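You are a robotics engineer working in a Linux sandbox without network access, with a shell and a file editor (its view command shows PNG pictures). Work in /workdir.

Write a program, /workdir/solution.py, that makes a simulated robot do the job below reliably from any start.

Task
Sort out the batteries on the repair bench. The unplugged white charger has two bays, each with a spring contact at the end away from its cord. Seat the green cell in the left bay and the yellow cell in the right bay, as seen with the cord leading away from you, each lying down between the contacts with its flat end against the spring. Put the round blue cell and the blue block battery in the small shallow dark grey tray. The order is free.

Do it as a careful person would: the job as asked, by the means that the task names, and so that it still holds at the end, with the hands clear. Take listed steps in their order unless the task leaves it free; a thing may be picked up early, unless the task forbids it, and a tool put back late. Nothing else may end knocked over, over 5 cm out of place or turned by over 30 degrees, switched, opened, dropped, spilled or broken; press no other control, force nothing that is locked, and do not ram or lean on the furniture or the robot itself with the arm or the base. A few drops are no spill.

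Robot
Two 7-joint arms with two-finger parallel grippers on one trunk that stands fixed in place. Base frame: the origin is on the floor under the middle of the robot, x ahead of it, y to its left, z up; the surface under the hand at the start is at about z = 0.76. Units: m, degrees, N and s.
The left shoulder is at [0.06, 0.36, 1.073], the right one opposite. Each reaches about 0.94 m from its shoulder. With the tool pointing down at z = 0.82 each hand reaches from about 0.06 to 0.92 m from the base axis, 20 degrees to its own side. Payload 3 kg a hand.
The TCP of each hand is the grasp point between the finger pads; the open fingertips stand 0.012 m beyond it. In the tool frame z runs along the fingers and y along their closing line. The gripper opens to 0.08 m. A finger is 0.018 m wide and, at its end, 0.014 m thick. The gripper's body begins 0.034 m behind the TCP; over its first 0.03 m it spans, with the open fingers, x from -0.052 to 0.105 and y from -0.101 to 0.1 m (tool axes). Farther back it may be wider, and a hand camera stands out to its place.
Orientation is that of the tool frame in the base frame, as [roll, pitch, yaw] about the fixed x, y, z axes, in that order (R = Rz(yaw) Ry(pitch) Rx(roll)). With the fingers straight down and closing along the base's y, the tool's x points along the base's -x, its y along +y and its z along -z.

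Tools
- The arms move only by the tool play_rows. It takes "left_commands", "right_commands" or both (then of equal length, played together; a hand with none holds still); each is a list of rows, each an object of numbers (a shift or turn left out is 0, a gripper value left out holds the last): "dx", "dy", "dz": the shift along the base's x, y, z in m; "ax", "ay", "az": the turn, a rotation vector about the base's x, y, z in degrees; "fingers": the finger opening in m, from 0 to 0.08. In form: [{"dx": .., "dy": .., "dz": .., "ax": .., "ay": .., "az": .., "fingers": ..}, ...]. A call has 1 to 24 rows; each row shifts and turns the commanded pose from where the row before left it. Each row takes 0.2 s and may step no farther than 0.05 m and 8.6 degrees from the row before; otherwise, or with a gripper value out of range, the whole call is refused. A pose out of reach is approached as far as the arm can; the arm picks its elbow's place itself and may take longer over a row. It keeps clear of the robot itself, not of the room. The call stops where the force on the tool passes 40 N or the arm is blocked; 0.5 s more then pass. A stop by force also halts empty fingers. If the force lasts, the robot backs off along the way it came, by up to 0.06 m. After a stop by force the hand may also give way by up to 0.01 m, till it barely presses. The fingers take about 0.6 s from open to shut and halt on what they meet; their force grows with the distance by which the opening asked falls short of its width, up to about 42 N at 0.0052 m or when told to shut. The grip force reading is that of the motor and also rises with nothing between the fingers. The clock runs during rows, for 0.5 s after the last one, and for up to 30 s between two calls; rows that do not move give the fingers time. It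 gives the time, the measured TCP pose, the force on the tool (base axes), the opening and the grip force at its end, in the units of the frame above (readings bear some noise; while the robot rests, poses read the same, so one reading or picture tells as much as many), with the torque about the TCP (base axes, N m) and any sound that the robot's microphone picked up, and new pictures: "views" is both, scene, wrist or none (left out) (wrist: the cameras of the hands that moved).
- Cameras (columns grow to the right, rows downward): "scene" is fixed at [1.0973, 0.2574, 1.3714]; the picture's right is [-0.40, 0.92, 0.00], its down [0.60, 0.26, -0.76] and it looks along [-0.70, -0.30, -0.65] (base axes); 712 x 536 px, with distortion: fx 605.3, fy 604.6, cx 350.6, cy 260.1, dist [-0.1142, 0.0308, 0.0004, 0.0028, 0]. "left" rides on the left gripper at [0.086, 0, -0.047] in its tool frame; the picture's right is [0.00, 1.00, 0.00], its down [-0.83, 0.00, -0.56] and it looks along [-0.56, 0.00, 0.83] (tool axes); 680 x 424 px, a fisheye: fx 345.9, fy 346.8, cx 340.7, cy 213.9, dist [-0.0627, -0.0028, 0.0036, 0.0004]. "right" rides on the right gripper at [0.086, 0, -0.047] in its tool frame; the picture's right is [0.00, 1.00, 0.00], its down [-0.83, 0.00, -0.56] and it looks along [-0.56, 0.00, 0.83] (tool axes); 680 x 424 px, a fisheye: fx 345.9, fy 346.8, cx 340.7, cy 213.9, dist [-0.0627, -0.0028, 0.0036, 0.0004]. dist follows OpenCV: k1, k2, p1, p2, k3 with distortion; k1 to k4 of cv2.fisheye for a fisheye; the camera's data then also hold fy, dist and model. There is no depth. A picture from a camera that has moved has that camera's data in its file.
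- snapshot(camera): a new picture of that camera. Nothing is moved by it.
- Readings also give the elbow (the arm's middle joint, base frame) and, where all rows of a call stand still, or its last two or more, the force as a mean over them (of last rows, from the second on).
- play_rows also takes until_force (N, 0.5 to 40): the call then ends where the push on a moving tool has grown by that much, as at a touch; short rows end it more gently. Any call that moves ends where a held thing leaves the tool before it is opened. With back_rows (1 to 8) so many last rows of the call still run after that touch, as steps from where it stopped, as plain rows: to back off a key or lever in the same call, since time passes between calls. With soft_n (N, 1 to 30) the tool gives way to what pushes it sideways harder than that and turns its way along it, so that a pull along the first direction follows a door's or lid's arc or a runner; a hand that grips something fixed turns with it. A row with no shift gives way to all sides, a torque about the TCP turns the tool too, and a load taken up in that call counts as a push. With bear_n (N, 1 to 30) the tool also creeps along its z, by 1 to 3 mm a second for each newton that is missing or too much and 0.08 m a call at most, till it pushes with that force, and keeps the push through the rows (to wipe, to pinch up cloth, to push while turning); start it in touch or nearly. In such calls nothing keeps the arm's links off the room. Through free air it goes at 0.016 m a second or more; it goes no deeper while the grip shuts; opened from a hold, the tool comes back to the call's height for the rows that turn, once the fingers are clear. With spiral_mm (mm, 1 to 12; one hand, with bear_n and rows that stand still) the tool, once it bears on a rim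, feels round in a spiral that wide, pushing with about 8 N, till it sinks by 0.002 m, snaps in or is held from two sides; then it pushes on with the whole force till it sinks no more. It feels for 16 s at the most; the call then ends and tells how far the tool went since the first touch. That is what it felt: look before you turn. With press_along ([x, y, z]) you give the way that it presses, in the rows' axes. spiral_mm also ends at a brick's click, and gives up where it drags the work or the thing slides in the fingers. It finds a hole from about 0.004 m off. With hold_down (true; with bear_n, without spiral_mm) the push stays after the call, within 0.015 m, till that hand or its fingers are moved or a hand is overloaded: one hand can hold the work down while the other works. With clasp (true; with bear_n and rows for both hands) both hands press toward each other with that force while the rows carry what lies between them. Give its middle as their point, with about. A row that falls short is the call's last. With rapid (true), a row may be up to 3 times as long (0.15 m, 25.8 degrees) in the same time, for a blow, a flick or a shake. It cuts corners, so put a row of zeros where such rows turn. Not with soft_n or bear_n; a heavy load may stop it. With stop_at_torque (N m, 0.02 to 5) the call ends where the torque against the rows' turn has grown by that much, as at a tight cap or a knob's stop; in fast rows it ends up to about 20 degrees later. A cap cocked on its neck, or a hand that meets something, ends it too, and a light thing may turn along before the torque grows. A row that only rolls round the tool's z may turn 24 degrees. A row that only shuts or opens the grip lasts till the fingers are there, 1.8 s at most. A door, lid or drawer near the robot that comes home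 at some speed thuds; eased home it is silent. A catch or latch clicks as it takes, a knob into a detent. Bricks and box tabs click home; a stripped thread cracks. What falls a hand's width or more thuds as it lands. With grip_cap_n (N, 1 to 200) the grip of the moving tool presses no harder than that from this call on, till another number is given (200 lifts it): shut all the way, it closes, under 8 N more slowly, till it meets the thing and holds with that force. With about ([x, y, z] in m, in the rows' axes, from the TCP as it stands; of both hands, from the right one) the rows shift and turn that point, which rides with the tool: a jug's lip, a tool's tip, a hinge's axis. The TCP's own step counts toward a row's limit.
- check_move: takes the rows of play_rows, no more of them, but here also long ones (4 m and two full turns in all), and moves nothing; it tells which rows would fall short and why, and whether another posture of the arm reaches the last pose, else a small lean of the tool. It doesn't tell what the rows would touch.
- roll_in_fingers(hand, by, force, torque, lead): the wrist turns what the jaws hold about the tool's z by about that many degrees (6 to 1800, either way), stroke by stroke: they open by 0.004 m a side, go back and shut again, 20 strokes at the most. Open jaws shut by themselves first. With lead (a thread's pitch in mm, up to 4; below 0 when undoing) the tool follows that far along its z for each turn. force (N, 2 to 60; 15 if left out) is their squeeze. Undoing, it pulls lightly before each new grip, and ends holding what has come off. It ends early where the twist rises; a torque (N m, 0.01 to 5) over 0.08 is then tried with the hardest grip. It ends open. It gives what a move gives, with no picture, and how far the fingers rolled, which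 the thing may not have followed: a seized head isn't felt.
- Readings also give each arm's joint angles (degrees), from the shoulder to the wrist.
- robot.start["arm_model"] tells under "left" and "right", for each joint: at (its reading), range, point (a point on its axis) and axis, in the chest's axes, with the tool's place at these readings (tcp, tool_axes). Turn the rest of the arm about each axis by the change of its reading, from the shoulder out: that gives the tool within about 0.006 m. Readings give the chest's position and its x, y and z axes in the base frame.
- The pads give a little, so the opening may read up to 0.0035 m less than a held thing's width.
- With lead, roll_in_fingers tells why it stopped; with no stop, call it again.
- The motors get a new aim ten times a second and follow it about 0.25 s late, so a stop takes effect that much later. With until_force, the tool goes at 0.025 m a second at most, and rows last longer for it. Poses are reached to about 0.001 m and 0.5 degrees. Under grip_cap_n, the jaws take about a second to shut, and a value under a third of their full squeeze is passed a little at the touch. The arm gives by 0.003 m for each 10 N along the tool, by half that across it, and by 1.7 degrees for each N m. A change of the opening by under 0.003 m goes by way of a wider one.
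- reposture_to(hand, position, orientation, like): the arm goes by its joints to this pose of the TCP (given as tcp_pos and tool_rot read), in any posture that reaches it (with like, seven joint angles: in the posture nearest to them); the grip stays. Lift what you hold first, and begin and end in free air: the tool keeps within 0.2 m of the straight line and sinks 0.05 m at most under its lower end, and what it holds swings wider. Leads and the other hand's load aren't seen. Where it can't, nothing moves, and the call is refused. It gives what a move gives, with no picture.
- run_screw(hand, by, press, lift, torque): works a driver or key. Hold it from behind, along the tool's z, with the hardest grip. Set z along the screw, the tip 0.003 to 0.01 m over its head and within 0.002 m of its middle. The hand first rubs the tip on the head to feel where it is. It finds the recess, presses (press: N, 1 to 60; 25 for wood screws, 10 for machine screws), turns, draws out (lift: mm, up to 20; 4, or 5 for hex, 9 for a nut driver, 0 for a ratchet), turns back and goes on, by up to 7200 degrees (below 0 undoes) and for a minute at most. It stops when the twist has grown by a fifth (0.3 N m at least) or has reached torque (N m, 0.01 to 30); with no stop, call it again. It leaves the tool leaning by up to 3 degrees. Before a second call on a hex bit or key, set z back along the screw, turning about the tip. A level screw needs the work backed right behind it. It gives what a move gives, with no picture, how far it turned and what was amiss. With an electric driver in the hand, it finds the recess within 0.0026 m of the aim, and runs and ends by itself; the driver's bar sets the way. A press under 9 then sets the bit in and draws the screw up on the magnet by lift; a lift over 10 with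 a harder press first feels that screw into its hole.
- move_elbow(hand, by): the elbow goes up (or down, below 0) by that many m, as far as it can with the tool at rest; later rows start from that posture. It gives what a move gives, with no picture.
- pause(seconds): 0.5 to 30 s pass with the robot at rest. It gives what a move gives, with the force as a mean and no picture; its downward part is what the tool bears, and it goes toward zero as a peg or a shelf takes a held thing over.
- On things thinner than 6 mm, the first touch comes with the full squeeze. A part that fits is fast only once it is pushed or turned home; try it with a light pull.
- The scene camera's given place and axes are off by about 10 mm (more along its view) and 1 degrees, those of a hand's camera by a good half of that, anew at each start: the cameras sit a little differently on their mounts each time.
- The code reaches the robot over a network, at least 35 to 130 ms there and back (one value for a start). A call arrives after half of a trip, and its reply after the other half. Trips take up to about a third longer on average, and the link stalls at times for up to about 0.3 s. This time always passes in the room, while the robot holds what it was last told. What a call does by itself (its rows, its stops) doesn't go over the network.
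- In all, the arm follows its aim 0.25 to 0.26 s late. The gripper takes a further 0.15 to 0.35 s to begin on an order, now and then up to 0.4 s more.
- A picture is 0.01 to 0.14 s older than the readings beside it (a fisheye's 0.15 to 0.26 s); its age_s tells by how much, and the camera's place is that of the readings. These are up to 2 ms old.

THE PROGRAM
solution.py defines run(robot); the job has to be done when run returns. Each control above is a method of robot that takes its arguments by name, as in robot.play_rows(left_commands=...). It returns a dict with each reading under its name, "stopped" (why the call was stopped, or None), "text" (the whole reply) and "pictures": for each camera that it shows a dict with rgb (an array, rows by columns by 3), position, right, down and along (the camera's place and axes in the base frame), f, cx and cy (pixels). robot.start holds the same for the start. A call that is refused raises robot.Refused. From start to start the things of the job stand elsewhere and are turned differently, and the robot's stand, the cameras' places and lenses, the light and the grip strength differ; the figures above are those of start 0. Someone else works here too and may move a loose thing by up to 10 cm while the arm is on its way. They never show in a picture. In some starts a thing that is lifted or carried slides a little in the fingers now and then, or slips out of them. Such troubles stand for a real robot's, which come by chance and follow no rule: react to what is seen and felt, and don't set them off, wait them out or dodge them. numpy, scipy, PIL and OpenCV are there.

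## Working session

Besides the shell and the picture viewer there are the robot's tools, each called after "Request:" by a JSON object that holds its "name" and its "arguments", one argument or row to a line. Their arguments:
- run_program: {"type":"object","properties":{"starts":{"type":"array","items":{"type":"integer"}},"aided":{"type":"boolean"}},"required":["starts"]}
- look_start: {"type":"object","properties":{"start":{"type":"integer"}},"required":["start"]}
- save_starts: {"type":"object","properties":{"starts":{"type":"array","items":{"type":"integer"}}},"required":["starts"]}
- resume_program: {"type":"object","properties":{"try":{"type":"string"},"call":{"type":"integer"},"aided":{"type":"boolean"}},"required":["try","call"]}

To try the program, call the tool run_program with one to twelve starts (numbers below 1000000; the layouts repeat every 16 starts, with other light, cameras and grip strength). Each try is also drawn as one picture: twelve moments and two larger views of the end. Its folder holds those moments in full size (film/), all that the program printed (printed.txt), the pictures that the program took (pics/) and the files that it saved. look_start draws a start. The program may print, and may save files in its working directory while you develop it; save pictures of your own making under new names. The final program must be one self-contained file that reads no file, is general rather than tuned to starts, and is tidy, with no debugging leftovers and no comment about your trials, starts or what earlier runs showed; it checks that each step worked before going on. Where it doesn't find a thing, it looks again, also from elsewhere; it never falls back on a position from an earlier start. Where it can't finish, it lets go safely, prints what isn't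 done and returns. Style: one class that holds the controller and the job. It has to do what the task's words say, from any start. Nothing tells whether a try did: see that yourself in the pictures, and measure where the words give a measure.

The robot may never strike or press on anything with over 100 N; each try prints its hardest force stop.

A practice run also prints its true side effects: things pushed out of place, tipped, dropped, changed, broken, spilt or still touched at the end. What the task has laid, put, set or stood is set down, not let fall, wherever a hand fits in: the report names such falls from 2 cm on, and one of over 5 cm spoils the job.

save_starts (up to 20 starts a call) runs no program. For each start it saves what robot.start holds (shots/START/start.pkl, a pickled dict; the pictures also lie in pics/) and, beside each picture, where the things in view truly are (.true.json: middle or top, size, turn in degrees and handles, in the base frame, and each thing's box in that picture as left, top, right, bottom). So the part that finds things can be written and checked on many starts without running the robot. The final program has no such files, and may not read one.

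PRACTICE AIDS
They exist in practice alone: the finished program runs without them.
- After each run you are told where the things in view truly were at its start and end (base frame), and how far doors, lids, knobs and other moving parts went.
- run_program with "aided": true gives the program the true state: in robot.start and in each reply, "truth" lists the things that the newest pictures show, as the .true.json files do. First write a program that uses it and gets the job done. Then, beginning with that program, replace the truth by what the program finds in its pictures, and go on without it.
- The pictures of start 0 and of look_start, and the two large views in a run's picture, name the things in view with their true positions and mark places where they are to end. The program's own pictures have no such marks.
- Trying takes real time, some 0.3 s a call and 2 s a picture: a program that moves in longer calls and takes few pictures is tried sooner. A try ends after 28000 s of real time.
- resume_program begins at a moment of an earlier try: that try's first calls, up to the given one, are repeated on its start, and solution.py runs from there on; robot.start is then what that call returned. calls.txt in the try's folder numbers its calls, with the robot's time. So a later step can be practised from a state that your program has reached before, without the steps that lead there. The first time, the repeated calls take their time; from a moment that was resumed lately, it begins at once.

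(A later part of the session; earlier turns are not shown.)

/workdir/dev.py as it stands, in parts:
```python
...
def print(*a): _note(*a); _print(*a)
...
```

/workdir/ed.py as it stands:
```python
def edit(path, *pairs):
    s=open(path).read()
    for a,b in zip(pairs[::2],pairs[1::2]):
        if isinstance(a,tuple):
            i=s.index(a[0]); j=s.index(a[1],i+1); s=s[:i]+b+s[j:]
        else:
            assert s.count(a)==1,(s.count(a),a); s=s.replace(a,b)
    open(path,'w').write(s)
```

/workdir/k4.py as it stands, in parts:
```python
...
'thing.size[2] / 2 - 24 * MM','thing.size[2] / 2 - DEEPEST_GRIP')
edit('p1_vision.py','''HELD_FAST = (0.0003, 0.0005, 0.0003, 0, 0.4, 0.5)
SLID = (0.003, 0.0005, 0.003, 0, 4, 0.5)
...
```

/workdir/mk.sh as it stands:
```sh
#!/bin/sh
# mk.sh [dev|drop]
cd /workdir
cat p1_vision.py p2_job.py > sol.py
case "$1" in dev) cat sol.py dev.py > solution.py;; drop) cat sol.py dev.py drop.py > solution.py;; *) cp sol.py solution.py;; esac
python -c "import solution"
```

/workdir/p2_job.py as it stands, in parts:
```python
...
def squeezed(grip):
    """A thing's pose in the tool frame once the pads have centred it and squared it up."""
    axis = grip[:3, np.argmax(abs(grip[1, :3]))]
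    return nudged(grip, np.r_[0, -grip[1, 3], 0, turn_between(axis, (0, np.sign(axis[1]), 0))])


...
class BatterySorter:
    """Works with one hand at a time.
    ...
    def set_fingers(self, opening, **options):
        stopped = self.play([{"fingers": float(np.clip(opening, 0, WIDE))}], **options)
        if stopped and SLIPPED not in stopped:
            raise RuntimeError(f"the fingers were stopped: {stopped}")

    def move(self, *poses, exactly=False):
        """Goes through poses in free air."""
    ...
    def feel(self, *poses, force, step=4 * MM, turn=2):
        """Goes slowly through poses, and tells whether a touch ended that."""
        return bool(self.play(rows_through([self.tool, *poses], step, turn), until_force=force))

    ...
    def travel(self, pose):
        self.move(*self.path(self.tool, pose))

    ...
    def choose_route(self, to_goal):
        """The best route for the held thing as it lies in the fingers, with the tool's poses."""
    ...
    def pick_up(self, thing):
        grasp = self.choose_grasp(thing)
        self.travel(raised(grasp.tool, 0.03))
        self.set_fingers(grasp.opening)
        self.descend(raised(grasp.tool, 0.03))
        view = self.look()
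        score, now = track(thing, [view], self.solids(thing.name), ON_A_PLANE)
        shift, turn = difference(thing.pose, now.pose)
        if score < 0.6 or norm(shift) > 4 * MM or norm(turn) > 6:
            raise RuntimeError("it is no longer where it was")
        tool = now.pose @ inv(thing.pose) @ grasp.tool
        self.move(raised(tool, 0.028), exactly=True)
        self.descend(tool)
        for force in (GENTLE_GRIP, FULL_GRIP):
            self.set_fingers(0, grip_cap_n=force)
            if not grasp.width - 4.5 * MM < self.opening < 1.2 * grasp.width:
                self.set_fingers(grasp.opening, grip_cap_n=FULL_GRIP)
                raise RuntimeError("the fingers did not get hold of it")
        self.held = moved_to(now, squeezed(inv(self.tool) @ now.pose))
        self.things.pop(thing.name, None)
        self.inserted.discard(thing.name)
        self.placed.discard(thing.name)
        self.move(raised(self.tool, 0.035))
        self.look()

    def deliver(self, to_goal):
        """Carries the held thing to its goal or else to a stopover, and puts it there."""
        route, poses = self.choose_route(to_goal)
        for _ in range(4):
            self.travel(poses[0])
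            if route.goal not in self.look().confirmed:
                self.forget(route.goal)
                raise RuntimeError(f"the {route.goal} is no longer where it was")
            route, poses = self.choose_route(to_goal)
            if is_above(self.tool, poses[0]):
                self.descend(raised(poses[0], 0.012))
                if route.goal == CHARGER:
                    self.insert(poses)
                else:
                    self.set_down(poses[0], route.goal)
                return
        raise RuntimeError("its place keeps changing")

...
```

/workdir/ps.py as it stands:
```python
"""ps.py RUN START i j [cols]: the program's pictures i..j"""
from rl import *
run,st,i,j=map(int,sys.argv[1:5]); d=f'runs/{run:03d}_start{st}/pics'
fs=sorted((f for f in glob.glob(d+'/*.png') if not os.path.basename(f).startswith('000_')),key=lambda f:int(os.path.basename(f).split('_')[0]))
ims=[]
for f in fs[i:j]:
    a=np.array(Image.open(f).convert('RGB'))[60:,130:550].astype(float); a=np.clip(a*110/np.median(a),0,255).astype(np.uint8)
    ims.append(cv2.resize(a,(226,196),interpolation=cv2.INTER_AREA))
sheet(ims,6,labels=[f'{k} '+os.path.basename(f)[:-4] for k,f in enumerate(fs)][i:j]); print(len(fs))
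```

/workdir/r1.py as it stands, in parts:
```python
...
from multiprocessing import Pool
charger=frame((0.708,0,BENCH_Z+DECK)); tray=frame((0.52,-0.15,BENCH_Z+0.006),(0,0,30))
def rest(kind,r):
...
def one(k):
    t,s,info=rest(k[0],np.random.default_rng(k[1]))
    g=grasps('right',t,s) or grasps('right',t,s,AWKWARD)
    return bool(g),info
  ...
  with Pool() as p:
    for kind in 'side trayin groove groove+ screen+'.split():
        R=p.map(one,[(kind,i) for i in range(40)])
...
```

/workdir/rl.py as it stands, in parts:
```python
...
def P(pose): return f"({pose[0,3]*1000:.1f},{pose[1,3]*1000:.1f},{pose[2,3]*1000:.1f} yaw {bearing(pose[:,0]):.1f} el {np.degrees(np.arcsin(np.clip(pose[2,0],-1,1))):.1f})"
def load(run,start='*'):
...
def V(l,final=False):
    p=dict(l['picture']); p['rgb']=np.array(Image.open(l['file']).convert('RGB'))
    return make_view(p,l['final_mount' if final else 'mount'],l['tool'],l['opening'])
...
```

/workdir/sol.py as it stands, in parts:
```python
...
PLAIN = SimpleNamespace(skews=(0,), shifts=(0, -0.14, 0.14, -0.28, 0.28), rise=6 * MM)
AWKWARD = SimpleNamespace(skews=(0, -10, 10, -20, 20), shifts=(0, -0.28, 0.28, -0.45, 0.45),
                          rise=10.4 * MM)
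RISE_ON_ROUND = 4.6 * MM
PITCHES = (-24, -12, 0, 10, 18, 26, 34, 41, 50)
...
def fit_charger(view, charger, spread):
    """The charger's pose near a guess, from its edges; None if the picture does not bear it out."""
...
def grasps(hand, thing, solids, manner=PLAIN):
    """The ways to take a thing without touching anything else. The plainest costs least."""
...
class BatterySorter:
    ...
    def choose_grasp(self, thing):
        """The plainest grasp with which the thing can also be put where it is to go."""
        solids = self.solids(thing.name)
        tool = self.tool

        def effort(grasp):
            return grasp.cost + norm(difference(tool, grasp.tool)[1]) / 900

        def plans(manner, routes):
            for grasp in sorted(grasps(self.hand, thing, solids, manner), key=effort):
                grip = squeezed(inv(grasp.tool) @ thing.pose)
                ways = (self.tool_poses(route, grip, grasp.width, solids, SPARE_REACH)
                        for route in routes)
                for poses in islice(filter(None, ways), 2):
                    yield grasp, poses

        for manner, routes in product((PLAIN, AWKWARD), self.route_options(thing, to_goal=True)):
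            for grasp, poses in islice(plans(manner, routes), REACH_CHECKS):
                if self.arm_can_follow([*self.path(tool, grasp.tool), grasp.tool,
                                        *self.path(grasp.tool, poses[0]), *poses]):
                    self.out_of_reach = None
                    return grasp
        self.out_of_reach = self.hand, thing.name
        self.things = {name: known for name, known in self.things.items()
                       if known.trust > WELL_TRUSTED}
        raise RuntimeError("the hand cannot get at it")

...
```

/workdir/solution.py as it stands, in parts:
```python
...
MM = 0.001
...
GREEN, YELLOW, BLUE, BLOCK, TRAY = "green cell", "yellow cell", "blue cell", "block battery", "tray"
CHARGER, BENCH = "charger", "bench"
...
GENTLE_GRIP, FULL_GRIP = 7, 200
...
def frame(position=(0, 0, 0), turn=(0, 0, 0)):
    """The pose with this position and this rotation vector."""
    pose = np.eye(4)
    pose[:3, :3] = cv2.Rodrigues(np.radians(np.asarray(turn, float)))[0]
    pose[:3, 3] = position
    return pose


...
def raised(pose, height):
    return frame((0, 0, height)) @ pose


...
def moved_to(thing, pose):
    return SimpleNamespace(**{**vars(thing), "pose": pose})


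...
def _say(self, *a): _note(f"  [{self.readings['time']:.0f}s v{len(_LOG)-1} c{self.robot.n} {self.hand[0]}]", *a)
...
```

Request:
{"name": "resume_program", "arguments": {
  "try": "025_start145",
  "call": 216,
  "aided": true
}}

```text
start 145: the program ran to its end; ended at 491 s after 98 calls; force stops 0; side effects: none; picture: runs/026_start145/film.png
truly, at the start (base frame, m): rechargeable cell middle [0.697, 0.184, 0.767], turned -150.0 degrees; left charger bay top [0.758, -0.025, 0.786], turned -90.0 degrees; rechargeable cell middle [0.71, -0.18, 0.767], turned -90.0 degrees; right charger bay top [0.758, -0.075, 0.786], turned -90.0 degrees; rechargeable cell middle [0.635, -0.161, 0.767], turned 4.0 degrees; cell tray top [0.541, -0.232, 0.764], turned 45.0 degrees; block battery middle [0.473, 0.103, 0.784], turned 120.0 degrees; cell tray middle [0.541, -0.232, 0.766], turned 45.0 degrees; left spring contact middle [0.733, -0.025, 0.793], slid to -0.0 (shut 0.0, open 0.005); right spring contact middle [0.733, -0.075, 0.793], slid to -0.0 (shut 0.0, open 0.005); battery charger middle [0.78, -0.05, 0.779], turned -90.0 degrees; pedal circuit board middle [0.915, 0.2, 0.77], turned -86.0 degrees; open pedal shell middle [0.89, 0.345, 0.778], turned -114.0 degrees
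truly, at the end (base frame, m): rechargeable cell middle [0.758, -0.026, 0.793], turned 90.0 degrees; left charger bay top [0.758, -0.024, 0.786], turned -90.0 degrees; rechargeable cell middle [0.71, -0.18, 0.767], turned -90.0 degrees; right charger bay top [0.758, -0.074, 0.786], turned -90.0 degrees; rechargeable cell middle [0.555, -0.223, 0.771], turned -134.0 degrees; cell tray top [0.542, -0.232, 0.764], turned 45.0 degrees; block battery middle [0.531, -0.241, 0.788], turned 136.0 degrees; cell tray middle [0.542, -0.232, 0.766], turned 45.0 degrees
truly, parts that move: left spring contact slides from 0 (shut) to 5 (open) mm: -0 at the start, -0 to 2.4 on the way, 2 at the end; right spring contact slides from 0 (shut) to 5 (open) mm: -0 at the start, -0 to -0 on the way, -0 at the end; lead drawer slides from 0 (shut) to 320 (open) mm: 0 at the start, 0 to 0 on the way, 0 at the end; tool drawer slides from 0 (shut) to 320 (open) mm: 0 at the start, 0 to 0 on the way, 0 at the end; soldering station switch turns from -12 (shut) to 12 (open) degrees: -12 at the start, -12 to -12 on the way, -12 at the end; heat knob turns from 0 (shut) to 270 (open) degrees: 0 at the start, 0 to 0 on the way, 0 at the end
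All four batteries are in place.
views 21 calls 98 real 122 {'play_rows': 84, 'snapshot': 22, 'check_move': 1}
```

```bash
cd /workdir && cut -c1-200 runs/026_start145/log.txt; python ps.py 026 145 11 21; ./mk.sh dev && echo "ORDER = (YELLOW,)" >> solution.py
```

```text
  [372s v5 c21 l] mount [ 1.6 -6.1 12. ] [-0.48  0.12 -0.54] charger (757.0,-49.7,786.0 yaw 0.0 el 0.0)
  [382s v7 c28 l] inspect green cell (716.8,18.1,783.5 yaw 100.8 el -54.5) 0.94 votes 1.0 q 29 45 -3
  [382s v7 c29 l] grasp cost 2.11 open 0.034 grip (5.0,-0.0,16.4 yaw -0.0 el 41.0)
  [397s v8 c37 l]   grip 7 13.8 6.3
  [398s v8 c38 l]   grip 200 12.9 24.5
  [400s v9 c41 l]   held (4.4,0.0,16.6 yaw 0.0 el 41.1) -> (4.9,-0.2,16.3 yaw -0.1 el 41.1) ag 1.00 votes 1.00
  [406s v10 c45 l]   held (4.9,-0.2,16.3 yaw -0.1 el 41.1) -> (4.1,-0.3,15.6 yaw -0.4 el 41.4) ag 0.99 votes 1.00
  [420s v11 c58 l]   held (4.1,-0.3,15.6 yaw -0.4 el 41.4) -> (4.1,-0.3,15.6 yaw -0.4 el 41.4) ag 0.98 votes 1.00
  [420s v11 c58 l] release (756.9,-24.8,796.7 yaw 0.3 el -2.3) F [0.4, 0.9, 3.6] (-0.1,24.2,10.7 yaw 0.6 el -2.3)
  [430s v11 c64 l]   feel 12 True left [ 0.1 -0.7  8. ] [-0.1, 0.2, 1.7]
  [430s v11 c64 l] pressed tip z 799.9 F [-0.1, 0.2, 1.7]
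  [460s v16 c81 r] mount [-2.1  0.7 -2.3] [ 0.1  -0.2  -0.41] charger (757.3,-48.8,786.0 yaw -0.4 el 0.0)
  [471s v18 c88 r] inspect green cell (757.4,-25.3,793.0 yaw -0.1 el 0.0) 0.93 votes 0.0 q 12 51 22
  [482s v20 c95 r] inspect green cell (757.7,-25.8,793.0 yaw 0.1 el 0.0) 0.97 votes 0.0 q 0 67 45
All four batteries are in place.
21
```

View /workdir/v/a.png

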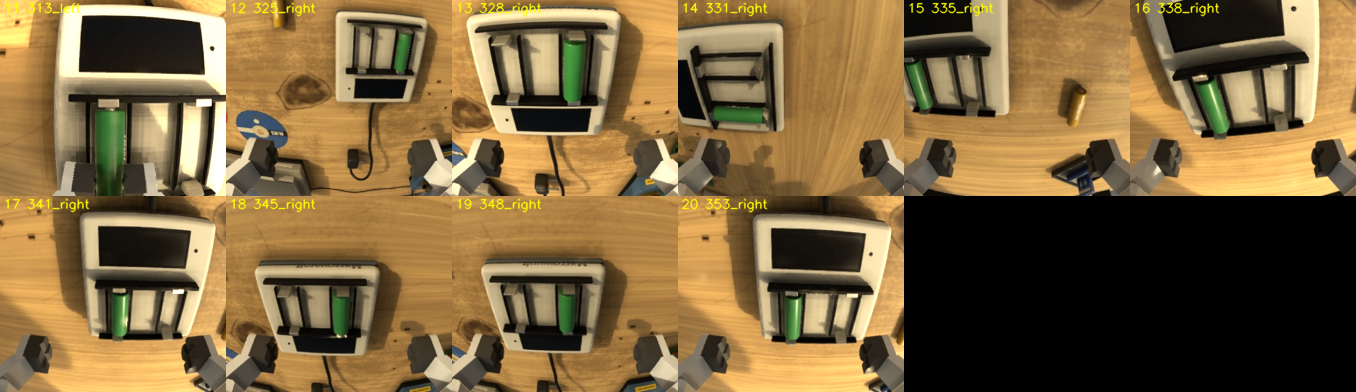

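Request:
{"name": "resume_program", "arguments": {
  "try": "025_start141",
  "call": 276,
  "aided": true
}}

```text
start 141: the program ran to its end; ended at 567 s after 116 calls; force stops 0; side effects: none; picture: runs/027_start141/film.png
truly, at the start (base frame, m): rechargeable cell middle [0.659, 0.243, 0.767], turned -150.0 degrees; left charger bay top [0.708, 0.025, 0.786], turned -90.0 degrees; rechargeable cell middle [0.665, -0.109, 0.767], turned -92.0 degrees; right charger bay top [0.708, -0.025, 0.786], turned -90.0 degrees; rechargeable cell middle [0.582, -0.112, 0.767], turned 41.0 degrees; cell tray top [0.408, 0.183, 0.764], turned 109.0 degrees; block battery middle [0.518, 0.299, 0.784], turned -21.0 degrees; cell tray middle [0.408, 0.183, 0.766], turned 109.0 degrees; right spring contact middle [0.683, -0.025, 0.793], slid to -0.0 (shut 0.0, open 0.005); left spring contact middle [0.683, 0.025, 0.793], slid to -0.0 (shut 0.0, open 0.005); battery charger middle [0.73, 0.0, 0.779], turned -90.0 degrees; lesson disc middle [0.845, -0.345, 0.761], turned -50.0 degrees; tool drawer middle [0.53, 0.335, 0.623], slid to 0.0 (shut 0.0, open 0.32); music disc middle [0.9, -0.215, 0.761], turned -90.0 degrees; open pedal shell middle [0.84, 0.395, 0.778], turned -114.0 degrees; pliers middle [0.724, 0.575, 0.768], turned -62.0 degrees
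truly, at the end (base frame, m): rechargeable cell middle [0.706, 0.023, 0.793], turned -90.0 degrees; left charger bay top [0.706, 0.025, 0.786], turned -90.0 degrees; rechargeable cell middle [0.706, -0.025, 0.793], turned 90.0 degrees; right charger bay top [0.705, -0.025, 0.786], turned -90.0 degrees; rechargeable cell middle [0.413, 0.17, 0.771], turned 109.0 degrees; cell tray top [0.408, 0.183, 0.764], turned 109.0 degrees; block battery middle [0.403, 0.198, 0.788], turned 19.0 degrees; cell tray middle [0.408, 0.183, 0.766], turned 109.0 degrees
truly, parts that move: right spring contact slides from 0 (shut) to 5 (open) mm: -0 at the start, -0 to 2.7 on the way, 2 at the end; left spring contact slides from 0 (shut) to 5 (open) mm: -0 at the start, -0 to 2.3 on the way, 1.9 at the end; tool drawer slides from 0 (shut) to 320 (open) mm: 0 at the start, 0 to 0 on the way, 0 at the end; soldering station switch turns from -12 (shut) to 12 (open) degrees: -12 at the start, -12 to -12 on the way, -12 at the end; heat knob turns from 0 (shut) to 270 (open) degrees: 0 at the start, 0 to 0 on the way, 0 at the end; disc player play key slides from 0 (shut) to 2 (open) mm: -0 at the start, -0 to -0 on the way, -0 at the end; disc player lid turns from 0 (shut) to 95 (open) degrees: -0 at the start, -0 to -0 on the way, -0 at the end; disc player stop key slides from 0 (shut) to 2 (open) mm: -0 at the start, -0 to -0 on the way, -0 at the end
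All four batteries are in place.
views 21 calls 116 real 127 {'play_rows': 87, 'snapshot': 18, 'check_move': 5}
```

Request:
{"name": "resume_program", "arguments": {
  "try": "024_start132",
  "call": 228,
  "aided": true
}}

```text
start 132: the program ran to its end; ended at 519 s after 138 calls; force stops 0; side effects: none; picture: runs/028_start132/film.png
truly, at the start (base frame, m): rechargeable cell middle [0.644, 0.196, 0.767], turned 17.0 degrees; left charger bay top [0.708, -0.025, 0.786], turned -90.0 degrees; rechargeable cell middle [0.66, -0.18, 0.767], turned -90.0 degrees; right charger bay top [0.708, -0.075, 0.786], turned -90.0 degrees; rechargeable cell middle [0.594, -0.162, 0.767], turned 94.0 degrees; cell tray top [0.419, -0.01, 0.764], turned 85.0 degrees; block battery middle [0.675, 0.284, 0.784], turned -173.0 degrees; right spring contact middle [0.683, -0.075, 0.793], slid to -0.0 (shut 0.0, open 0.005); left spring contact middle [0.683, -0.025, 0.793], slid to -0.0 (shut 0.0, open 0.005); battery charger middle [0.73, -0.05, 0.779], turned -90.0 degrees; cell tray middle [0.419, -0.01, 0.766], turned 85.0 degrees; lesson disc middle [0.845, -0.395, 0.761], turned -50.0 degrees; music disc middle [0.9, -0.265, 0.761], turned -90.0 degrees; lead drawer middle [0.53, -0.385, 0.623], slid to 0.0 (shut 0.0, open 0.32); tool drawer middle [0.53, 0.285, 0.623], slid to 0.0 (shut 0.0, open 0.32)
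truly, at the end (base frame, m): rechargeable cell middle [0.71, -0.027, 0.793], turned -90.0 degrees; left charger bay top [0.71, -0.026, 0.786], turned -89.0 degrees; rechargeable cell middle [0.711, -0.076, 0.793], turned -89.0 degrees; right charger bay top [0.71, -0.076, 0.786], turned -89.0 degrees; rechargeable cell middle [0.419, -0.025, 0.771], turned 85.0 degrees; cell tray top [0.42, -0.01, 0.764], turned 85.0 degrees; block battery middle [0.421, 0.005, 0.788], turned 176.0 degrees
truly, parts that move: right spring contact slides from 0 (shut) to 5 (open) mm: -0 at the start, -0 to 2.1 on the way, 2 at the end; left spring contact slides from 0 (shut) to 5 (open) mm: -0 at the start, -0 to 2.2 on the way, 1.9 at the end; lead drawer slides from 0 (shut) to 320 (open) mm: 0 at the start, 0 to 0 on the way, 0 at the end; tool drawer slides from 0 (shut) to 320 (open) mm: 0 at the start, 0 to 0 on the way, 0 at the end; soldering station switch turns from -12 (shut) to 12 (open) degrees: -12 at the start, -12 to -12 on the way, -12 at the end; heat knob turns from 0 (shut) to 270 (open) degrees: 0 at the start, 0 to 0 on the way, 0 at the end; disc player lid turns from 0 (shut) to 95 (open) degrees: -0 at the start, -0 to -0 on the way, -0 at the end
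The yellow cell: the fingers did not get hold of it.
All four batteries are in place.
views 25 calls 138 real 145 {'play_rows': 108, 'snapshot': 22, 'check_move': 3}
```

```bash
cd /workdir && cut -c1-200 runs/027_start141/log.txt; cut -c1-200 runs/028_start132/log.txt
```

```text
  [431s v5 c20 r] mount [ 1.2 -0.2  8.4] [-0.49  0.07 -0.19] charger (705.9,0.1,786.0 yaw 0.7 el 0.0)
  [441s v7 c27 r] inspect yellow cell (727.8,-67.5,767.0 yaw 7.1 el 0.0) 0.95 votes 2.0 q 25 42 0
  [441s v7 c28 r] grasp cost 11.25 open 0.063 grip (-6.2,1.1,8.1 yaw -100.0 el 0.0)
  [464s v8 c38 r]   grip 7 49.9 8.4
  [466s v8 c39 r]   grip 200 49.3 32.8
  [467s v9 c42 r]   held (-5.5,0.0,7.4 yaw -90.0 el 0.0) -> (-5.6,0.1,7.1 yaw -90.6 el -0.0) ag 0.72 votes 2.00
  [467s v9 c43 r]   route bench (540.0,0.0,767.0 yaw 0.4 el 0.0)
  [472s v10 c46 r]   held (-5.6,0.1,7.1 yaw -90.6 el -0.0) -> (-5.3,0.1,7.4 yaw -91.3 el -0.0) ag 0.79 votes 2.00
  [472s v10 c47 r]   route bench (540.0,0.0,767.0 yaw 0.4 el 0.0)
  [476s v10 c49 r] release (540.7,-0.1,766.9 yaw 0.4 el -0.0) F [0.5, 0.0, 1.5] (-165.7,0.6,-19.1 yaw -0.0 el -0.0)
  [491s v12 c59 r] inspect yellow cell (537.9,8.1,767.0 yaw 9.6 el 0.0) 0.91 votes 2.0 q 3 38 34
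  [491s v12 c60 r] grasp cost 0.81 open 0.034 grip (-0.0,-0.0,7.6 yaw -0.0 el 10.0)
  [506s v13 c70 r]   grip 7 13.6 6.4
  [507s v13 c71 r]   grip 200 13.2 34.2
  [509s v14 c74 r]   held (-0.3,0.0,7.7 yaw -0.0 el 10.3) -> (0.4,-0.3,7.2 yaw 0.2 el 9.5) ag 0.92 votes 3.00
  [513s v15 c78 r]   held (0.4,-0.3,7.2 yaw 0.2 el 9.5) -> (1.6,-0.4,7.5 yaw 0.3 el 7.5) ag 0.88 votes 4.00
  [524s v16 c90 r]   held (1.6,-0.4,7.5 yaw 0.3 el 7.5) -> (1.6,-0.4,7.5 yaw 0.3 el 7.5) ag 0.76 votes 4.00
  [524s v16 c90 r] release (705.5,-26.3,796.9 yaw 0.8 el -2.0) F [0.5, 0.5, 2.1] (1.3,-25.6,10.9 yaw 0.7 el -2.0)
  [535s v16 c98 r]   feel 12 True left [ 0.2 -0.1  8.3] [0.3, 0.3, 1.0]
  [535s v16 c98 r] pressed tip z 800.2 F [0.3, 0.3, 1.0]
  [546s v18 c106 r] inspect yellow cell (704.3,-24.8,793.0 yaw -0.6 el 0.0) 0.98 votes 0.0 q 28 39 1
  [557s v20 c113 r] inspect yellow cell (704.4,-24.7,793.0 yaw -0.2 el 0.0) 0.94 votes 0.0 q 6 56 31
All four batteries are in place.
  [362s v6 c23 r] mount [ 6.3 -3.4  0.9] [ 0.2   0.3  -0.42] charger (709.0,-50.7,786.0 yaw -0.3 el 0.0)
  [372s v8 c30 r] inspect yellow cell (714.2,-74.9,797.2 yaw -178.4 el 0.0) 0.86 votes 1.0 q -13 47 44
  [372s v8 c31 r] grasp cost 0.31 open 0.034 grip (0.0,-0.0,6.1 yaw -0.0 el 0.0)
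  [384s v9 c40 r]   grip 7 24.0 6.7
  [385s v9 c41 r]   grip 200 33.9 0.1
The yellow cell: the fingers did not get hold of it.
  [399s v11 c50 r] inspect yellow cell (713.5,-75.3,797.2 yaw -0.2 el 0.0) 0.88 votes 0.0 q -14 69 62
  [399s v11 c51 r] grasp cost 0.31 open 0.034 grip (0.0,0.0,6.1 yaw -0.0 el 0.0)
  [412s v12 c61 r]   grip 7 13.7 6.7
  [414s v12 c62 r]   grip 200 13.0 23.8
  [415s v13 c65 r]   held (-0.4,0.0,6.2 yaw 0.0 el -0.2) -> (-5.1,0.2,4.8 yaw -0.1 el -3.8) ag 0.79 votes 1.00
  [415s v13 c66 r]   route bench (540.0,0.0,767.0 yaw 0.3 el 0.0)
  [420s v14 c69 r]   held (-5.1,0.2,4.8 yaw -0.1 el -3.8) -> (-4.7,0.9,5.7 yaw -0.2 el -7.9) ag 0.97 votes 2.00
  [420s v14 c70 r]   route bench (540.0,0.0,767.0 yaw 0.3 el 0.0)
  [424s v14 c72 r] release (539.2,-0.6,768.6 yaw 0.3 el -0.2) F [-0.6, 0.5, -0.2] (-169.9,51.7,-17.4 yaw -0.0 el -0.2)
  [438s v16 c82 r] inspect yellow cell (537.8,0.1,767.0 yaw -0.1 el 0.0) 0.86 votes 2.0 q -8 36 47
  [438s v16 c83 r] grasp cost 0.31 open 0.034 grip (0.0,0.0,6.1 yaw -0.0 el 0.0)
  [456s v17 c92 r]   grip 7 13.7 6.6
  [457s v17 c93 r]   grip 200 13.0 23.7
  [459s v18 c96 r]   held (-0.5,0.0,5.6 yaw -0.0 el 0.0) -> (-0.4,0.4,5.7 yaw 0.2 el 0.3) ag 0.98 votes 3.00
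  [464s v19 c100 r]   held (-0.4,0.4,5.7 yaw 0.2 el 0.3) -> (-0.3,0.3,6.0 yaw 0.3 el 0.4) ag 0.93 votes 4.00
  [475s v20 c112 r]   held (-0.3,0.3,6.0 yaw 0.3 el 0.4) -> (-0.2,0.6,5.9 yaw 0.8 el 0.0) ag 0.51 votes 4.00
  [475s v20 c112 r] release (709.9,-76.6,797.8 yaw -0.2 el -1.7) F [-0.4, -1.1, 4.4] (0.6,-24.8,11.8 yaw -0.7 el -1.7)
  [487s v20 c120 r]   feel 12 True left [-0.4  0.2  8.4] [-0.2, 0.5, 0.0]
  [487s v20 c120 r] pressed tip z 800.3 F [-0.2, 0.5, 0.0]
  [498s v22 c128 r] inspect yellow cell (709.4,-76.8,793.0 yaw 0.4 el 0.0) 0.89 votes 0.0 q -10 45 41
  [509s v24 c135 r] inspect yellow cell (709.9,-76.9,793.0 yaw 0.8 el 0.0) 0.92 votes 0.0 q -15 67 61
All four batteries are in place.
```

```bash
cd /workdir && python - <<'E'
from ed import edit
edit('p2_job.py',
('''        for force in (GENTLE_GRIP, FULL_GRIP):''','''        self.held = moved_to(now, squeezed('''),
'''        self.take_hold(grasp)
''',
'''    def deliver(self, to_goal):''',
'''    def take_hold(self, grasp):
        """Shuts the fingers, gently at first, and again higher up if they catch on an edge."""
        widest = grasp.width + min(grasp.width / 5, 4 * MM)
        for _ in range(3):
            self.set_fingers(0, grip_cap_n=GENTLE_GRIP)
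            caught = self.opening > widest
            self.set_fingers(grasp.opening if caught else 0, grip_cap_n=FULL_GRIP)
            if not caught:
                break
            self.move(raised(self.tool, 0.8 * MM))
        if not grasp.width - 4.5 * MM < self.opening < widest:
            self.set_fingers(grasp.opening)
            raise RuntimeError("the fingers did not get hold of it")

    def deliver(self, to_goal):''')
E
cat > stage.py <<'E'


# ======== development only: leaves the yellow cell in awkward spots to exercise the recovery
ORDER = (GREEN, YELLOW)
_deliver = BatterySorter.deliver
_todo = [(-2, 1, 21, 0), (-3, -4, 21, 0), (0, -25, 22, 0)]
def _staged(self, to_goal):
    route, poses = self.choose_route(to_goal)
    if route.goal == CHARGER and self.held.name == YELLOW and _todo:
        x, y, z, a = _todo.pop(0)
        pose = self.charger @ frame(np.array([x, y, z]) * MM, (0, 0, a)) @ inv(self.held.pose)
        self.travel(pose); self.move(raised(pose, 0.01), exactly=True); self.feel(pose, force=3)
        _say(self, 'STAGE', x, y, z, a)
        self.readings = self.robot.play_rows(**{f"{self.hand}_commands": [{"fingers": self.opening + .008}]})
        h, self.held = self.held, None
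        self.move(raised(self.tool, 0.02)); self.held = h
        self.set_fingers(0)
    return _deliver(self, to_goal)
BatterySorter.deliver = _staged
E
./mk.sh dev && cat stage.py >> solution.py
```

```text
(no output)
```

Request:
{"name": "run_program", "arguments": {
  "starts": [132,133],
  "aided": true
}}

```text
start 132: the program ran to its end; ended at 472 s after 347 calls; force stops 0; side effects: none; picture: runs/029_start132/film.png
truly, at the start (base frame, m): rechargeable cell middle [0.644, 0.196, 0.767], turned 17.0 degrees; left charger bay top [0.708, -0.025, 0.786], turned -90.0 degrees; rechargeable cell middle [0.66, -0.18, 0.767], turned -90.0 degrees; right charger bay top [0.708, -0.075, 0.786], turned -90.0 degrees; rechargeable cell middle [0.594, -0.162, 0.767], turned 94.0 degrees; cell tray top [0.419, -0.01, 0.764], turned 85.0 degrees; block battery middle [0.675, 0.284, 0.784], turned -173.0 degrees; right spring contact middle [0.683, -0.075, 0.793], slid to -0.0 (shut 0.0, open 0.005); left spring contact middle [0.683, -0.025, 0.793], slid to -0.0 (shut 0.0, open 0.005); battery charger middle [0.73, -0.05, 0.779], turned -90.0 degrees; cell tray middle [0.419, -0.01, 0.766], turned 85.0 degrees; lesson disc middle [0.845, -0.395, 0.761], turned -50.0 degrees; music disc middle [0.9, -0.265, 0.761], turned -90.0 degrees; lead drawer middle [0.53, -0.385, 0.623], slid to 0.0 (shut 0.0, open 0.32); tool drawer middle [0.53, 0.285, 0.623], slid to 0.0 (shut 0.0, open 0.32)
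truly, at the end (base frame, m): rechargeable cell middle [0.708, -0.028, 0.793], turned -91.0 degrees; left charger bay top [0.708, -0.026, 0.786], turned -91.0 degrees; rechargeable cell middle [0.707, -0.076, 0.793], turned -91.0 degrees; right charger bay top [0.707, -0.076, 0.786], turned -91.0 degrees; rechargeable cell middle [0.594, -0.162, 0.767], turned 94.0 degrees; cell tray top [0.419, -0.01, 0.764], turned 85.0 degrees; block battery middle [0.675, 0.284, 0.784], turned -173.0 degrees
truly, parts that move: right spring contact slides from 0 (shut) to 5 (open) mm: -0 at the start, -0 to 2.6 on the way, 2 at the end; left spring contact slides from 0 (shut) to 5 (open) mm: -0 at the start, -0 to 2.3 on the way, 1.9 at the end; lead drawer slides from 0 (shut) to 320 (open) mm: 0 at the start, 0 to 0 on the way, 0 at the end; tool drawer slides from 0 (shut) to 320 (open) mm: 0 at the start, 0 to 0 on the way, 0 at the end; heat knob turns from 0 (shut) to 270 (open) degrees: 0 at the start, 0 to 0 on the way, 0 at the end; soldering station switch turns from -12 (shut) to 12 (open) degrees: -12 at the start, -12 to -12 on the way, -12 at the end; disc player play key slides from 0 (shut) to 2 (open) mm: -0 at the start, -0 to -0 on the way, -0 at the end
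The yellow cell: it slipped out of the fingers.
The yellow cell: it slipped out of the fingers.
The yellow cell: it slipped out of the fingers.
The yellow cell: it did not go down into its bay.
All four batteries are in place.
views 55 calls 347 real 352 {'play_rows': 252, 'snapshot': 47, 'check_move': 11}

start 133: the program ran to its end; ended at 1193 s after 664 calls; force stops 1, the hardest at 40 N; side effects: none; picture: runs/029_start133/film.png
truly, at the start (base frame, m): rechargeable cell middle [0.743, 0.175, 0.767], turned 107.0 degrees; left charger bay top [0.808, 0.075, 0.786], turned -90.0 degrees; rechargeable cell middle [0.76, -0.08, 0.767], turned -90.0 degrees; right charger bay top [0.808, 0.025, 0.786], turned -90.0 degrees; rechargeable cell middle [0.692, -0.063, 0.767], turned -174.0 degrees; cell tray top [0.574, 0.216, 0.764], turned -172.0 degrees; block battery middle [0.731, 0.281, 0.784], turned 40.0 degrees; cell tray middle [0.574, 0.216, 0.766], turned -172.0 degrees; tool drawer middle [0.63, 0.385, 0.623], slid to 0.0 (shut 0.0, open 0.32); right spring contact middle [0.783, 0.025, 0.793], slid to -0.0 (shut 0.0, open 0.005); pliers middle [0.824, 0.625, 0.768], turned -62.0 degrees; left spring contact middle [0.783, 0.075, 0.793], slid to -0.0 (shut 0.0, open 0.005); open pedal shell middle [0.94, 0.445, 0.778], turned -114.0 degrees; battery charger middle [0.83, 0.05, 0.779], turned -90.0 degrees
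truly, at the end (base frame, m): rechargeable cell middle [0.832, 0.073, 0.793], turned -92.0 degrees; left charger bay top [0.831, 0.076, 0.786], turned -92.0 degrees; rechargeable cell middle [0.83, 0.054, 0.793], turned -92.0 degrees; right charger bay top [0.83, 0.026, 0.786], turned -92.0 degrees; rechargeable cell middle [0.692, -0.063, 0.767], turned -174.0 degrees; cell tray top [0.574, 0.216, 0.764], turned -172.0 degrees; block battery middle [0.731, 0.281, 0.784], turned 40.0 degrees
truly, parts that move: tool drawer slides from 0 (shut) to 320 (open) mm: 0 at the start, 0 to 0 on the way, 0 at the end; right spring contact slides from 0 (shut) to 5 (open) mm: -0 at the start, -0 to -0 on the way, -0 at the end; left spring contact slides from 0 (shut) to 5 (open) mm: -0 at the start, -0 to 2.5 on the way, 2 at the end; lead drawer slides from 0 (shut) to 320 (open) mm: 0 at the start, 0 to 0 on the way, 0 at the end; soldering station switch turns from -12 (shut) to 12 (open) degrees: -12 at the start, -12 to -12 on the way, -12 at the end; disc player lid turns from 0 (shut) to 95 (open) degrees: -0 at the start, -0 to -0 on the way, -0 at the end; disc player play key slides from 0 (shut) to 2 (open) mm: -0 at the start, -0 to -0 on the way, -0 at the end
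The yellow cell: it slipped out of the fingers.
The yellow cell: the fingers did not get hold of it.
The yellow cell: the hand cannot get at it.
The yellow cell: the hand cannot get at it.
The yellow cell: the hand cannot get at it.
The yellow cell: the hand cannot get at it.
The yellow cell: the hand cannot get at it.
The green cell: the fingers did not get hold of it.
The green cell: something is in the hand's way.
The green cell: the fingers did not get hold of it.
The green cell: something is in the hand's way.
The green cell: the fingers did not get hold of it.
The green cell: it is no longer where it was.
The green cell: it is no longer where it was.
The yellow cell: the hand cannot get at it.
The yellow cell: the hand cannot get at it.
The yellow cell: the hand cannot get at it.
The yellow cell: the hand cannot get at it.
The yellow cell: the hand cannot get at it.
The yellow cell: the hand cannot get at it.
The yellow cell: the hand cannot get at it.
The green cell: the fingers did not get hold of it.
The green cell: it is no longer where it was.
The green cell: the fingers did not get hold of it.
The green cell: the fingers did not get hold of it.
The green cell: the fingers did not get hold of it.
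The green cell: the fingers were stopped: stopped in row 1 (left hand): the force on the tool passed its limit at 40 N (the readings are from after the stop); the commanded pose is now the measured one.
The green cell: the fingers did not get hold of it.
The yellow cell: the hand cannot get at it.
The yellow cell: the hand cannot get at it.
The yellow cell: the hand cannot get at it.
The yellow cell: the hand cannot get at it.
The yellow cell: the hand cannot get at it.
The yellow cell: the hand cannot get at it.
The yellow cell: the hand cannot get at it.
Not done: green cell, yellow cell.
views 113 calls 664 real 869 {'play_rows': 552, 'snapshot': 101, 'check_move': 28, 'reposture_to': 11}
```

```bash
cd /workdir && grep -v "route bench\|mount" runs/029_start132/log.txt | sed -n '/STAGE/,$p' | cut -c1-150 | sed 's/ q .*//' | head -90; echo ======; grep -v "route bench\|mount" runs/029_start133/log.txt | sed -n '/STAGE/,$p' | cut -c1-150 | sed 's/ q .*//'| head -48
```

```text
  [174s v22 c117 r] STAGE -2 1 21 0
The yellow cell: it slipped out of the fingers.
  [191s v24 c130 r] inspect yellow cell (707.7,-50.3,793.0 yaw -0.3 el 0.0) 0.83 votes 1.0
  [191s v24 c131 r] grasp cost 8.75 open 0.068 grip (-0.0,0.0,16.2 yaw -90.0 el 0.0)
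  [209s v25 c141 r]   grip 7 47.6 6.1
  [210s v25 c142 r]   grip 200 46.9 22.0
  [212s v26 c145 r]   held (-0.2,0.0,17.1 yaw -90.0 el -0.0) -> (0.5,0.5,17.6 yaw -90.4 el 0.0) ag 0.80 votes 1.00
  [218s v26 c151 r] STAGE -3 -4 21 0
The yellow cell: it slipped out of the fingers.
  [237s v28 c164 r] inspect yellow cell (705.9,-53.8,793.0 yaw -0.8 el 0.0) 0.82 votes 2.0
  [237s v28 c165 r] grasp cost 8.75 open 0.068 grip (0.0,0.0,16.2 yaw -90.0 el 0.0)
  [255s v29 c175 r]   grip 7 47.6 6.6
  [256s v29 c176 r]   grip 200 47.1 23.0
  [258s v30 c179 r]   held (-0.1,0.0,16.6 yaw -90.0 el -0.0) -> (0.6,0.7,17.1 yaw -89.9 el -0.0) ag 0.83 votes 2.00
  [263s v30 c185 r] STAGE 0 -25 22 0
The yellow cell: it slipped out of the fingers.
  [282s v32 c198 r] inspect yellow cell (708.7,-75.7,793.0 yaw -179.4 el 0.0) 0.73 votes 0.0
  [282s v32 c199 r] grasp cost 2.41 open 0.034 grip (0.0,-0.0,10.3 yaw -0.0 el 0.0)
  [294s v33 c207 r]   grip 7 13.7 7.3
  [296s v33 c208 r]   grip 200 13.1 23.7
  [297s v34 c211 r]   held (0.4,0.0,10.8 yaw -0.0 el -0.0) -> (-1.2,-0.2,9.0 yaw -179.8 el 2.3) ag 0.57 votes 1.00
  [300s v35 c216 r]   held (-1.2,-0.2,9.0 yaw -179.8 el 2.3) -> (-3.3,-0.2,6.8 yaw -179.8 el 13.0) ag 1.00 votes 2.00
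  [304s v36 c220 r]   held (-3.3,-0.2,6.8 yaw -179.8 el 13.0) -> (-3.3,-0.2,6.8 yaw -179.8 el 13.0) ag 1.00 votes 3.00
  [316s v37 c233 r]   held (-3.3,-0.2,6.8 yaw -179.8 el 13.0) -> (-3.3,-0.2,6.8 yaw -179.8 el 13.0) ag 0.38 votes 3.00
  [316s v37 c233 r] release (708.7,-75.8,798.8 yaw -0.8 el -2.2) F [0.5, -0.8, 3.9] (2.1,-25.2,12.8 yaw 0.6 el -2.2)
   c 235 STOP stopped in row 2 (right hand): the held thing left the tool; the commanded pose is now the measured one
  [328s v37 c242 r]   feel 12 True left [ 0.1  1.1 16.1] [0.0, -0.5, 0.7]
The yellow cell: it did not go down into its bay.
  [341s v39 c251 r] inspect yellow cell (711.1,-76.3,798.7 yaw 177.9 el -8.9) 0.83 votes 0.4
  [341s v39 c252 r] grasp cost 0.36 open 0.034 grip (-0.0,-0.0,7.6 yaw -0.0 el 10.0)
  [359s v40 c263 r]   grip 7 13.6 7.0
  [360s v40 c264 r]   grip 200 13.2 23.7
  [362s v41 c267 r]   held (-1.0,0.0,8.7 yaw 0.0 el 10.3) -> (3.0,-0.1,8.1 yaw -179.7 el -13.4) ag 0.92 votes 0.57
  [367s v42 c272 r]   held (3.0,-0.1,8.1 yaw -179.7 el -13.4) -> (2.5,-0.1,8.3 yaw 179.9 el -14.0) ag 0.97 votes 1.57
  [371s v42 c275 r] release (541.4,1.4,768.3 yaw -1.7 el -0.4) F [0.9, -0.1, -0.1] (-166.7,48.3,-17.7 yaw -0.3 el -0.4)
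  [385s v44 c285 r] inspect yellow cell (542.3,1.3,767.0 yaw -1.4 el 0.0) 0.88 votes 2.0
  [385s v44 c286 r] grasp cost 0.31 open 0.034 grip (0.0,0.0,6.1 yaw -0.0 el 0.0)
  [398s v45 c294 r]   grip 7 13.7 7.4
  [400s v45 c295 r]   grip 200 13.5 23.7
  [401s v46 c298 r]   held (-0.9,0.0,7.4 yaw 0.0 el 0.1) -> (-1.0,0.6,7.3 yaw 0.3 el 0.2) ag 0.95 votes 3.00
  [406s v47 c303 r]   held (-1.0,0.6,7.3 yaw 0.3 el 0.2) -> (-1.0,0.4,7.5 yaw 0.4 el 0.4) ag 0.93 votes 4.00
  [418s v48 c315 r]   held (-1.0,0.4,7.5 yaw 0.4 el 0.4) -> (-1.0,0.4,7.5 yaw 0.4 el 0.4) ag 0.46 votes 4.00
  [418s v48 c315 r] release (706.2,-76.6,797.2 yaw -1.7 el -2.3) F [0.6, 1.1, -0.2] (0.4,-24.4,11.2 yaw -0.5 el -2.3)
  [429s v48 c323 r]   feel 12 True left [0.2 1.6 8.2] [0.3, 0.2, 0.8]
  [429s v48 c323 r] pressed tip z 800.1 F [0.3, 0.2, 0.8]
  [441s v50 c331 r] inspect yellow cell (706.5,-77.1,793.0 yaw -0.9 el 0.0) 0.95 votes 0.0
  [452s v52 c338 r] inspect green cell (707.2,-28.9,793.0 yaw -1.0 el 0.0) 0.94 votes 0.0
  [463s v54 c345 r] inspect yellow cell (706.1,-77.2,793.0 yaw -1.7 el 0.0) 0.95 votes 0.0
All four batteries are in place.
======
  [233s v29 c157 r] STAGE -2 1 21 0
The yellow cell: it slipped out of the fingers.
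  [258s v31 c171 l] inspect yellow cell (805.8,49.8,793.0 yaw -0.4 el 0.0) 0.95 votes 1.0
  [258s v31 c172 l] grasp cost 15.95 open 0.063 grip (4.2,0.0,18.8 yaw 99.2 el 4.1)
  [277s v32 c181 l]   grip 7 0.0 31.2
  [278s v32 c182 l]   grip 200 0.0 31.0
The yellow cell: the fingers did not get hold of it.
  [293s v34 c192 l] inspect yellow cell (825.3,48.1,793.0 yaw 2.7 el 0.0) 0.92 votes 1.0
The yellow cell: the hand cannot get at it.
  [321s v36 c204 r] inspect yellow cell (825.6,48.4,793.0 yaw 2.9 el 0.0) 0.94 votes 1.0
The yellow cell: the hand cannot get at it.
  [344s v38 c214 l] inspect yellow cell (825.3,48.4,793.0 yaw 2.9 el 0.0) 0.87 votes 2.0
The yellow cell: the hand cannot get at it.
  [380s v40 c227 r] inspect yellow cell (825.2,48.4,793.0 yaw 3.0 el 0.0) 0.93 votes 1.0
The yellow cell: the hand cannot get at it.
  [407s v42 c239 l] inspect yellow cell (825.3,48.3,793.0 yaw 2.7 el 0.0) 0.91 votes 2.0
The yellow cell: the hand cannot get at it.
  [423s v44 c247 l] inspect green cell (823.2,73.5,793.0 yaw 1.2 el 0.0) 0.90 votes 2.0
  [423s v44 c248 l] grasp cost 21.21 open 0.067 grip (9.3,2.1,15.8 yaw 108.4 el 8.0)
  [441s v45 c256 l]   grip 7 0.0 29.2
  [442s v45 c257 l]   grip 200 0.0 28.7
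The green cell: the fingers did not get hold of it.
  [457s v47 c267 l] inspect green cell (822.9,74.4,793.0 yaw -2.6 el 0.0) 0.89 votes 0.7
  [457s v47 c268 l] grasp cost 23.18 open 0.062 grip (8.4,2.1,13.9 yaw 108.4 el 8.0)
The green cell: something is in the hand's way.
  [486s v50 c285 l] inspect green cell (820.6,74.6,797.2 yaw 177.9 el 0.0) 0.88 votes 0.1
  [486s v50 c286 l] grasp cost 11.56 open 0.02 grip (15.7,0.0,26.3 yaw -180.0 el -34.0)
  [500s v51 c294 l]   grip 7 9.0 17.8
  [502s v51 c295 l]   grip 200 8.6 40.3
The green cell: the fingers did not get hold of it.
  [515s v53 c305 l] inspect green cell (823.2,75.7,793.0 yaw -2.2 el 0.0) 0.89 votes 1.8
  [515s v53 c306 l] grasp cost 23.18 open 0.062 grip (8.4,2.1,13.9 yaw 108.4 el 8.0)
The green cell: something is in the hand's way.
  [545s v56 c324 l] inspect green cell (826.0,75.7,794.9 yaw -3.5 el -3.8) 0.90 votes 1.0
  [545s v56 c325 l] grasp cost 12.46 open 0.033 grip (14.7,-7.5,25.8 yaw -23.7 el 31.7)
  [560s v57 c334 l]   grip 7 9.7 8.6
  [562s v57 c335 l]   grip 200 8.6 40.2
The green cell: the fingers did not get hold of it.
  [575s v59 c345 l] inspect green cell (822.1,77.1,797.2 yaw -180.0 el 0.0) 0.89 votes 0.0
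  [575s v59 c346 l] grasp cost 22.85 open 0.062 grip (7.2,1.3,16.7 yaw -71.6 el -8.0)
The green cell: it is no longer where it was.
  [597s v62 c360 l] inspect green cell (822.0,77.0,797.2 yaw 0.3 el 0.0) 0.89 votes 0.0
  [597s v62 c361 l] grasp cost 22.85 open 0.062 grip (7.2,1.3,16.7 yaw 108.4 el 8.0)
The green cell: it is no longer where it was.
  [621s v65 c375 l] inspect yellow cell (825.3,53.5,793.0 yaw -0.2 el 0.0) 0.94 votes 1.0
The yellow cell: the hand cannot get at it.
  [647s v67 c386 r] inspect yellow cell (825.2,54.0,793.0 yaw 0.3 el 0.0) 0.95 votes 1.0
The yellow cell: the hand cannot get at it.
```

```bash
cd /workdir && python - <<'E'
from ed import edit
edit('p1_vision.py',
('AWKWARD = ','RISE_ON_ROUND ='),
'''SKEWED = SimpleNamespace(skews=(0, -10, 10, -20, 20), shifts=(0, -0.28, 0.28, -0.45, 0.45),
                         rise=6 * MM)
PINCHING = SimpleNamespace(skews=(0,), shifts=(0, -0.28, 0.28), rise=10.4 * MM)
MANNERS = (PLAIN, SKEWED, PINCHING)
''')
edit('p2_job.py','product((PLAIN, AWKWARD), self.route_options','product(MANNERS, self.route_options')
edit('r1.py',"g=grasps('right',t,s) or grasps('right',t,s,AWKWARD)","g=any(grasps(h,t,s,m) for m in MANNERS for h in ('right','left'))",
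"charger=frame((0.708,0,","charger=frame((float(sys.argv[1]),float(sys.argv[2]),","'side trayin groove groove+ screen+'.split()","sys.argv[3:]")
E
cat p1_vision.py p2_job.py > sol.py
cat > r2.py <<'E'
"""how often do the inspect views over the charger confirm it; and the stale estimate in 029/133"""
from rl import *
n=ok=both=0
for d in sorted(glob.glob('runs/021_start*')+glob.glob('runs/018_start*')+glob.glob('runs/029_start*')):
    run,st=d[5:8],d.split('start')[1]
    L=load(run,st); res=[]
    for l in L[:60]:
        if l['where'][-3:-2]==['inspect'] or ('inspect' in l['where'] and 'calibrate' not in l['where']):
            if l['charger'] is not None and norm((l['tool']@frame((0,0,.075)))[:2,3]-l['charger'][:2,3])<0.055:
                v=V(l); res.append(int(fit_charger(v,l['charger'],(0.005,0.005,0,0,0,3)) is not None))
    print(run,st,''.join(map(str,res)),P(L[-1]['charger']),flush=True)
E
export OMP_NUM_THREADS=1; python r2.py 2>&1 | tail -20; for y in 0.05 -0.05; do python r1.py 0.808 $y side groove+ outer+ 2>&1 | cut -c1-150; done
```

```text
018 83 11111111 (707.6,50.4,786.0 yaw -0.4 el 0.0)
018 84 11111111 (711.5,-50.0,786.0 yaw -1.5 el 0.0)
018 86 11111111 (709.1,-48.8,786.0 yaw -0.3 el 0.0)
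018 88 11111111 (807.2,-0.3,786.0 yaw 0.2 el 0.0)
018 90 1111 (807.2,-0.6,786.0 yaw -0.5 el 0.0)
018 91 11111111 (758.4,-50.4,786.0 yaw 0.6 el 0.0)
018 93 1111 (709.5,1.4,786.0 yaw -2.3 el 0.0)
018 94 11111111 (808.4,51.1,786.0 yaw -0.2 el 0.0)
021 115 11111111 (706.7,46.2,786.0 yaw 1.2 el 0.0)
021 118 11111111 (710.1,-49.3,786.0 yaw 0.0 el 0.0)
021 56 11111111 (807.9,-0.6,786.0 yaw 0.2 el 0.0)
021 58 1111 (809.7,-0.3,786.0 yaw -0.3 el 0.0)
021 59 11111111 (758.1,-50.5,786.0 yaw -0.1 el 0.0)
021 92 11111 (809.7,-50.5,786.0 yaw -0.0 el 0.0)
029 132 1111111111111111 (707.4,-52.1,786.0 yaw -1.2 el 0.0)
029 133 1111000000000000000000 (807.2,50.4,786.0 yaw -0.3 el 0.0)
side 10 /40 [(-43, 9), (-29, 3), (-16, 0), (-7, 0), (-4, 0), (-3, 8), (-2, 0), (-1, 0), (0, 0), (0, 1), (1, 0), (2, 0)]
groove+ 6 /40 [(-3, -4), (-3, -1), (-2, -6), (-2, -1), (-2, 5), (-1, -3), (-1, -1), (0, -4), (0, 1), (0, 6), (1, -6), (1, -1)]
outer+ 40 /40 []
side 20 /40 [(-19, 0), (-7, 0), (-3, 0), (-2, 0), (-1, 0), (0, 13), (1, 2), (2, 0), (3, 16), (7, 5)]
groove+ 7 /40 [(-3, -4), (-3, 5), (-2, -1), (-1, -1), (-1, 3), (0, -4), (0, 3), (0, 6), (1, -2), (1, 0), (1, 3), (1, 5)]
outer+ 40 /40 []
```

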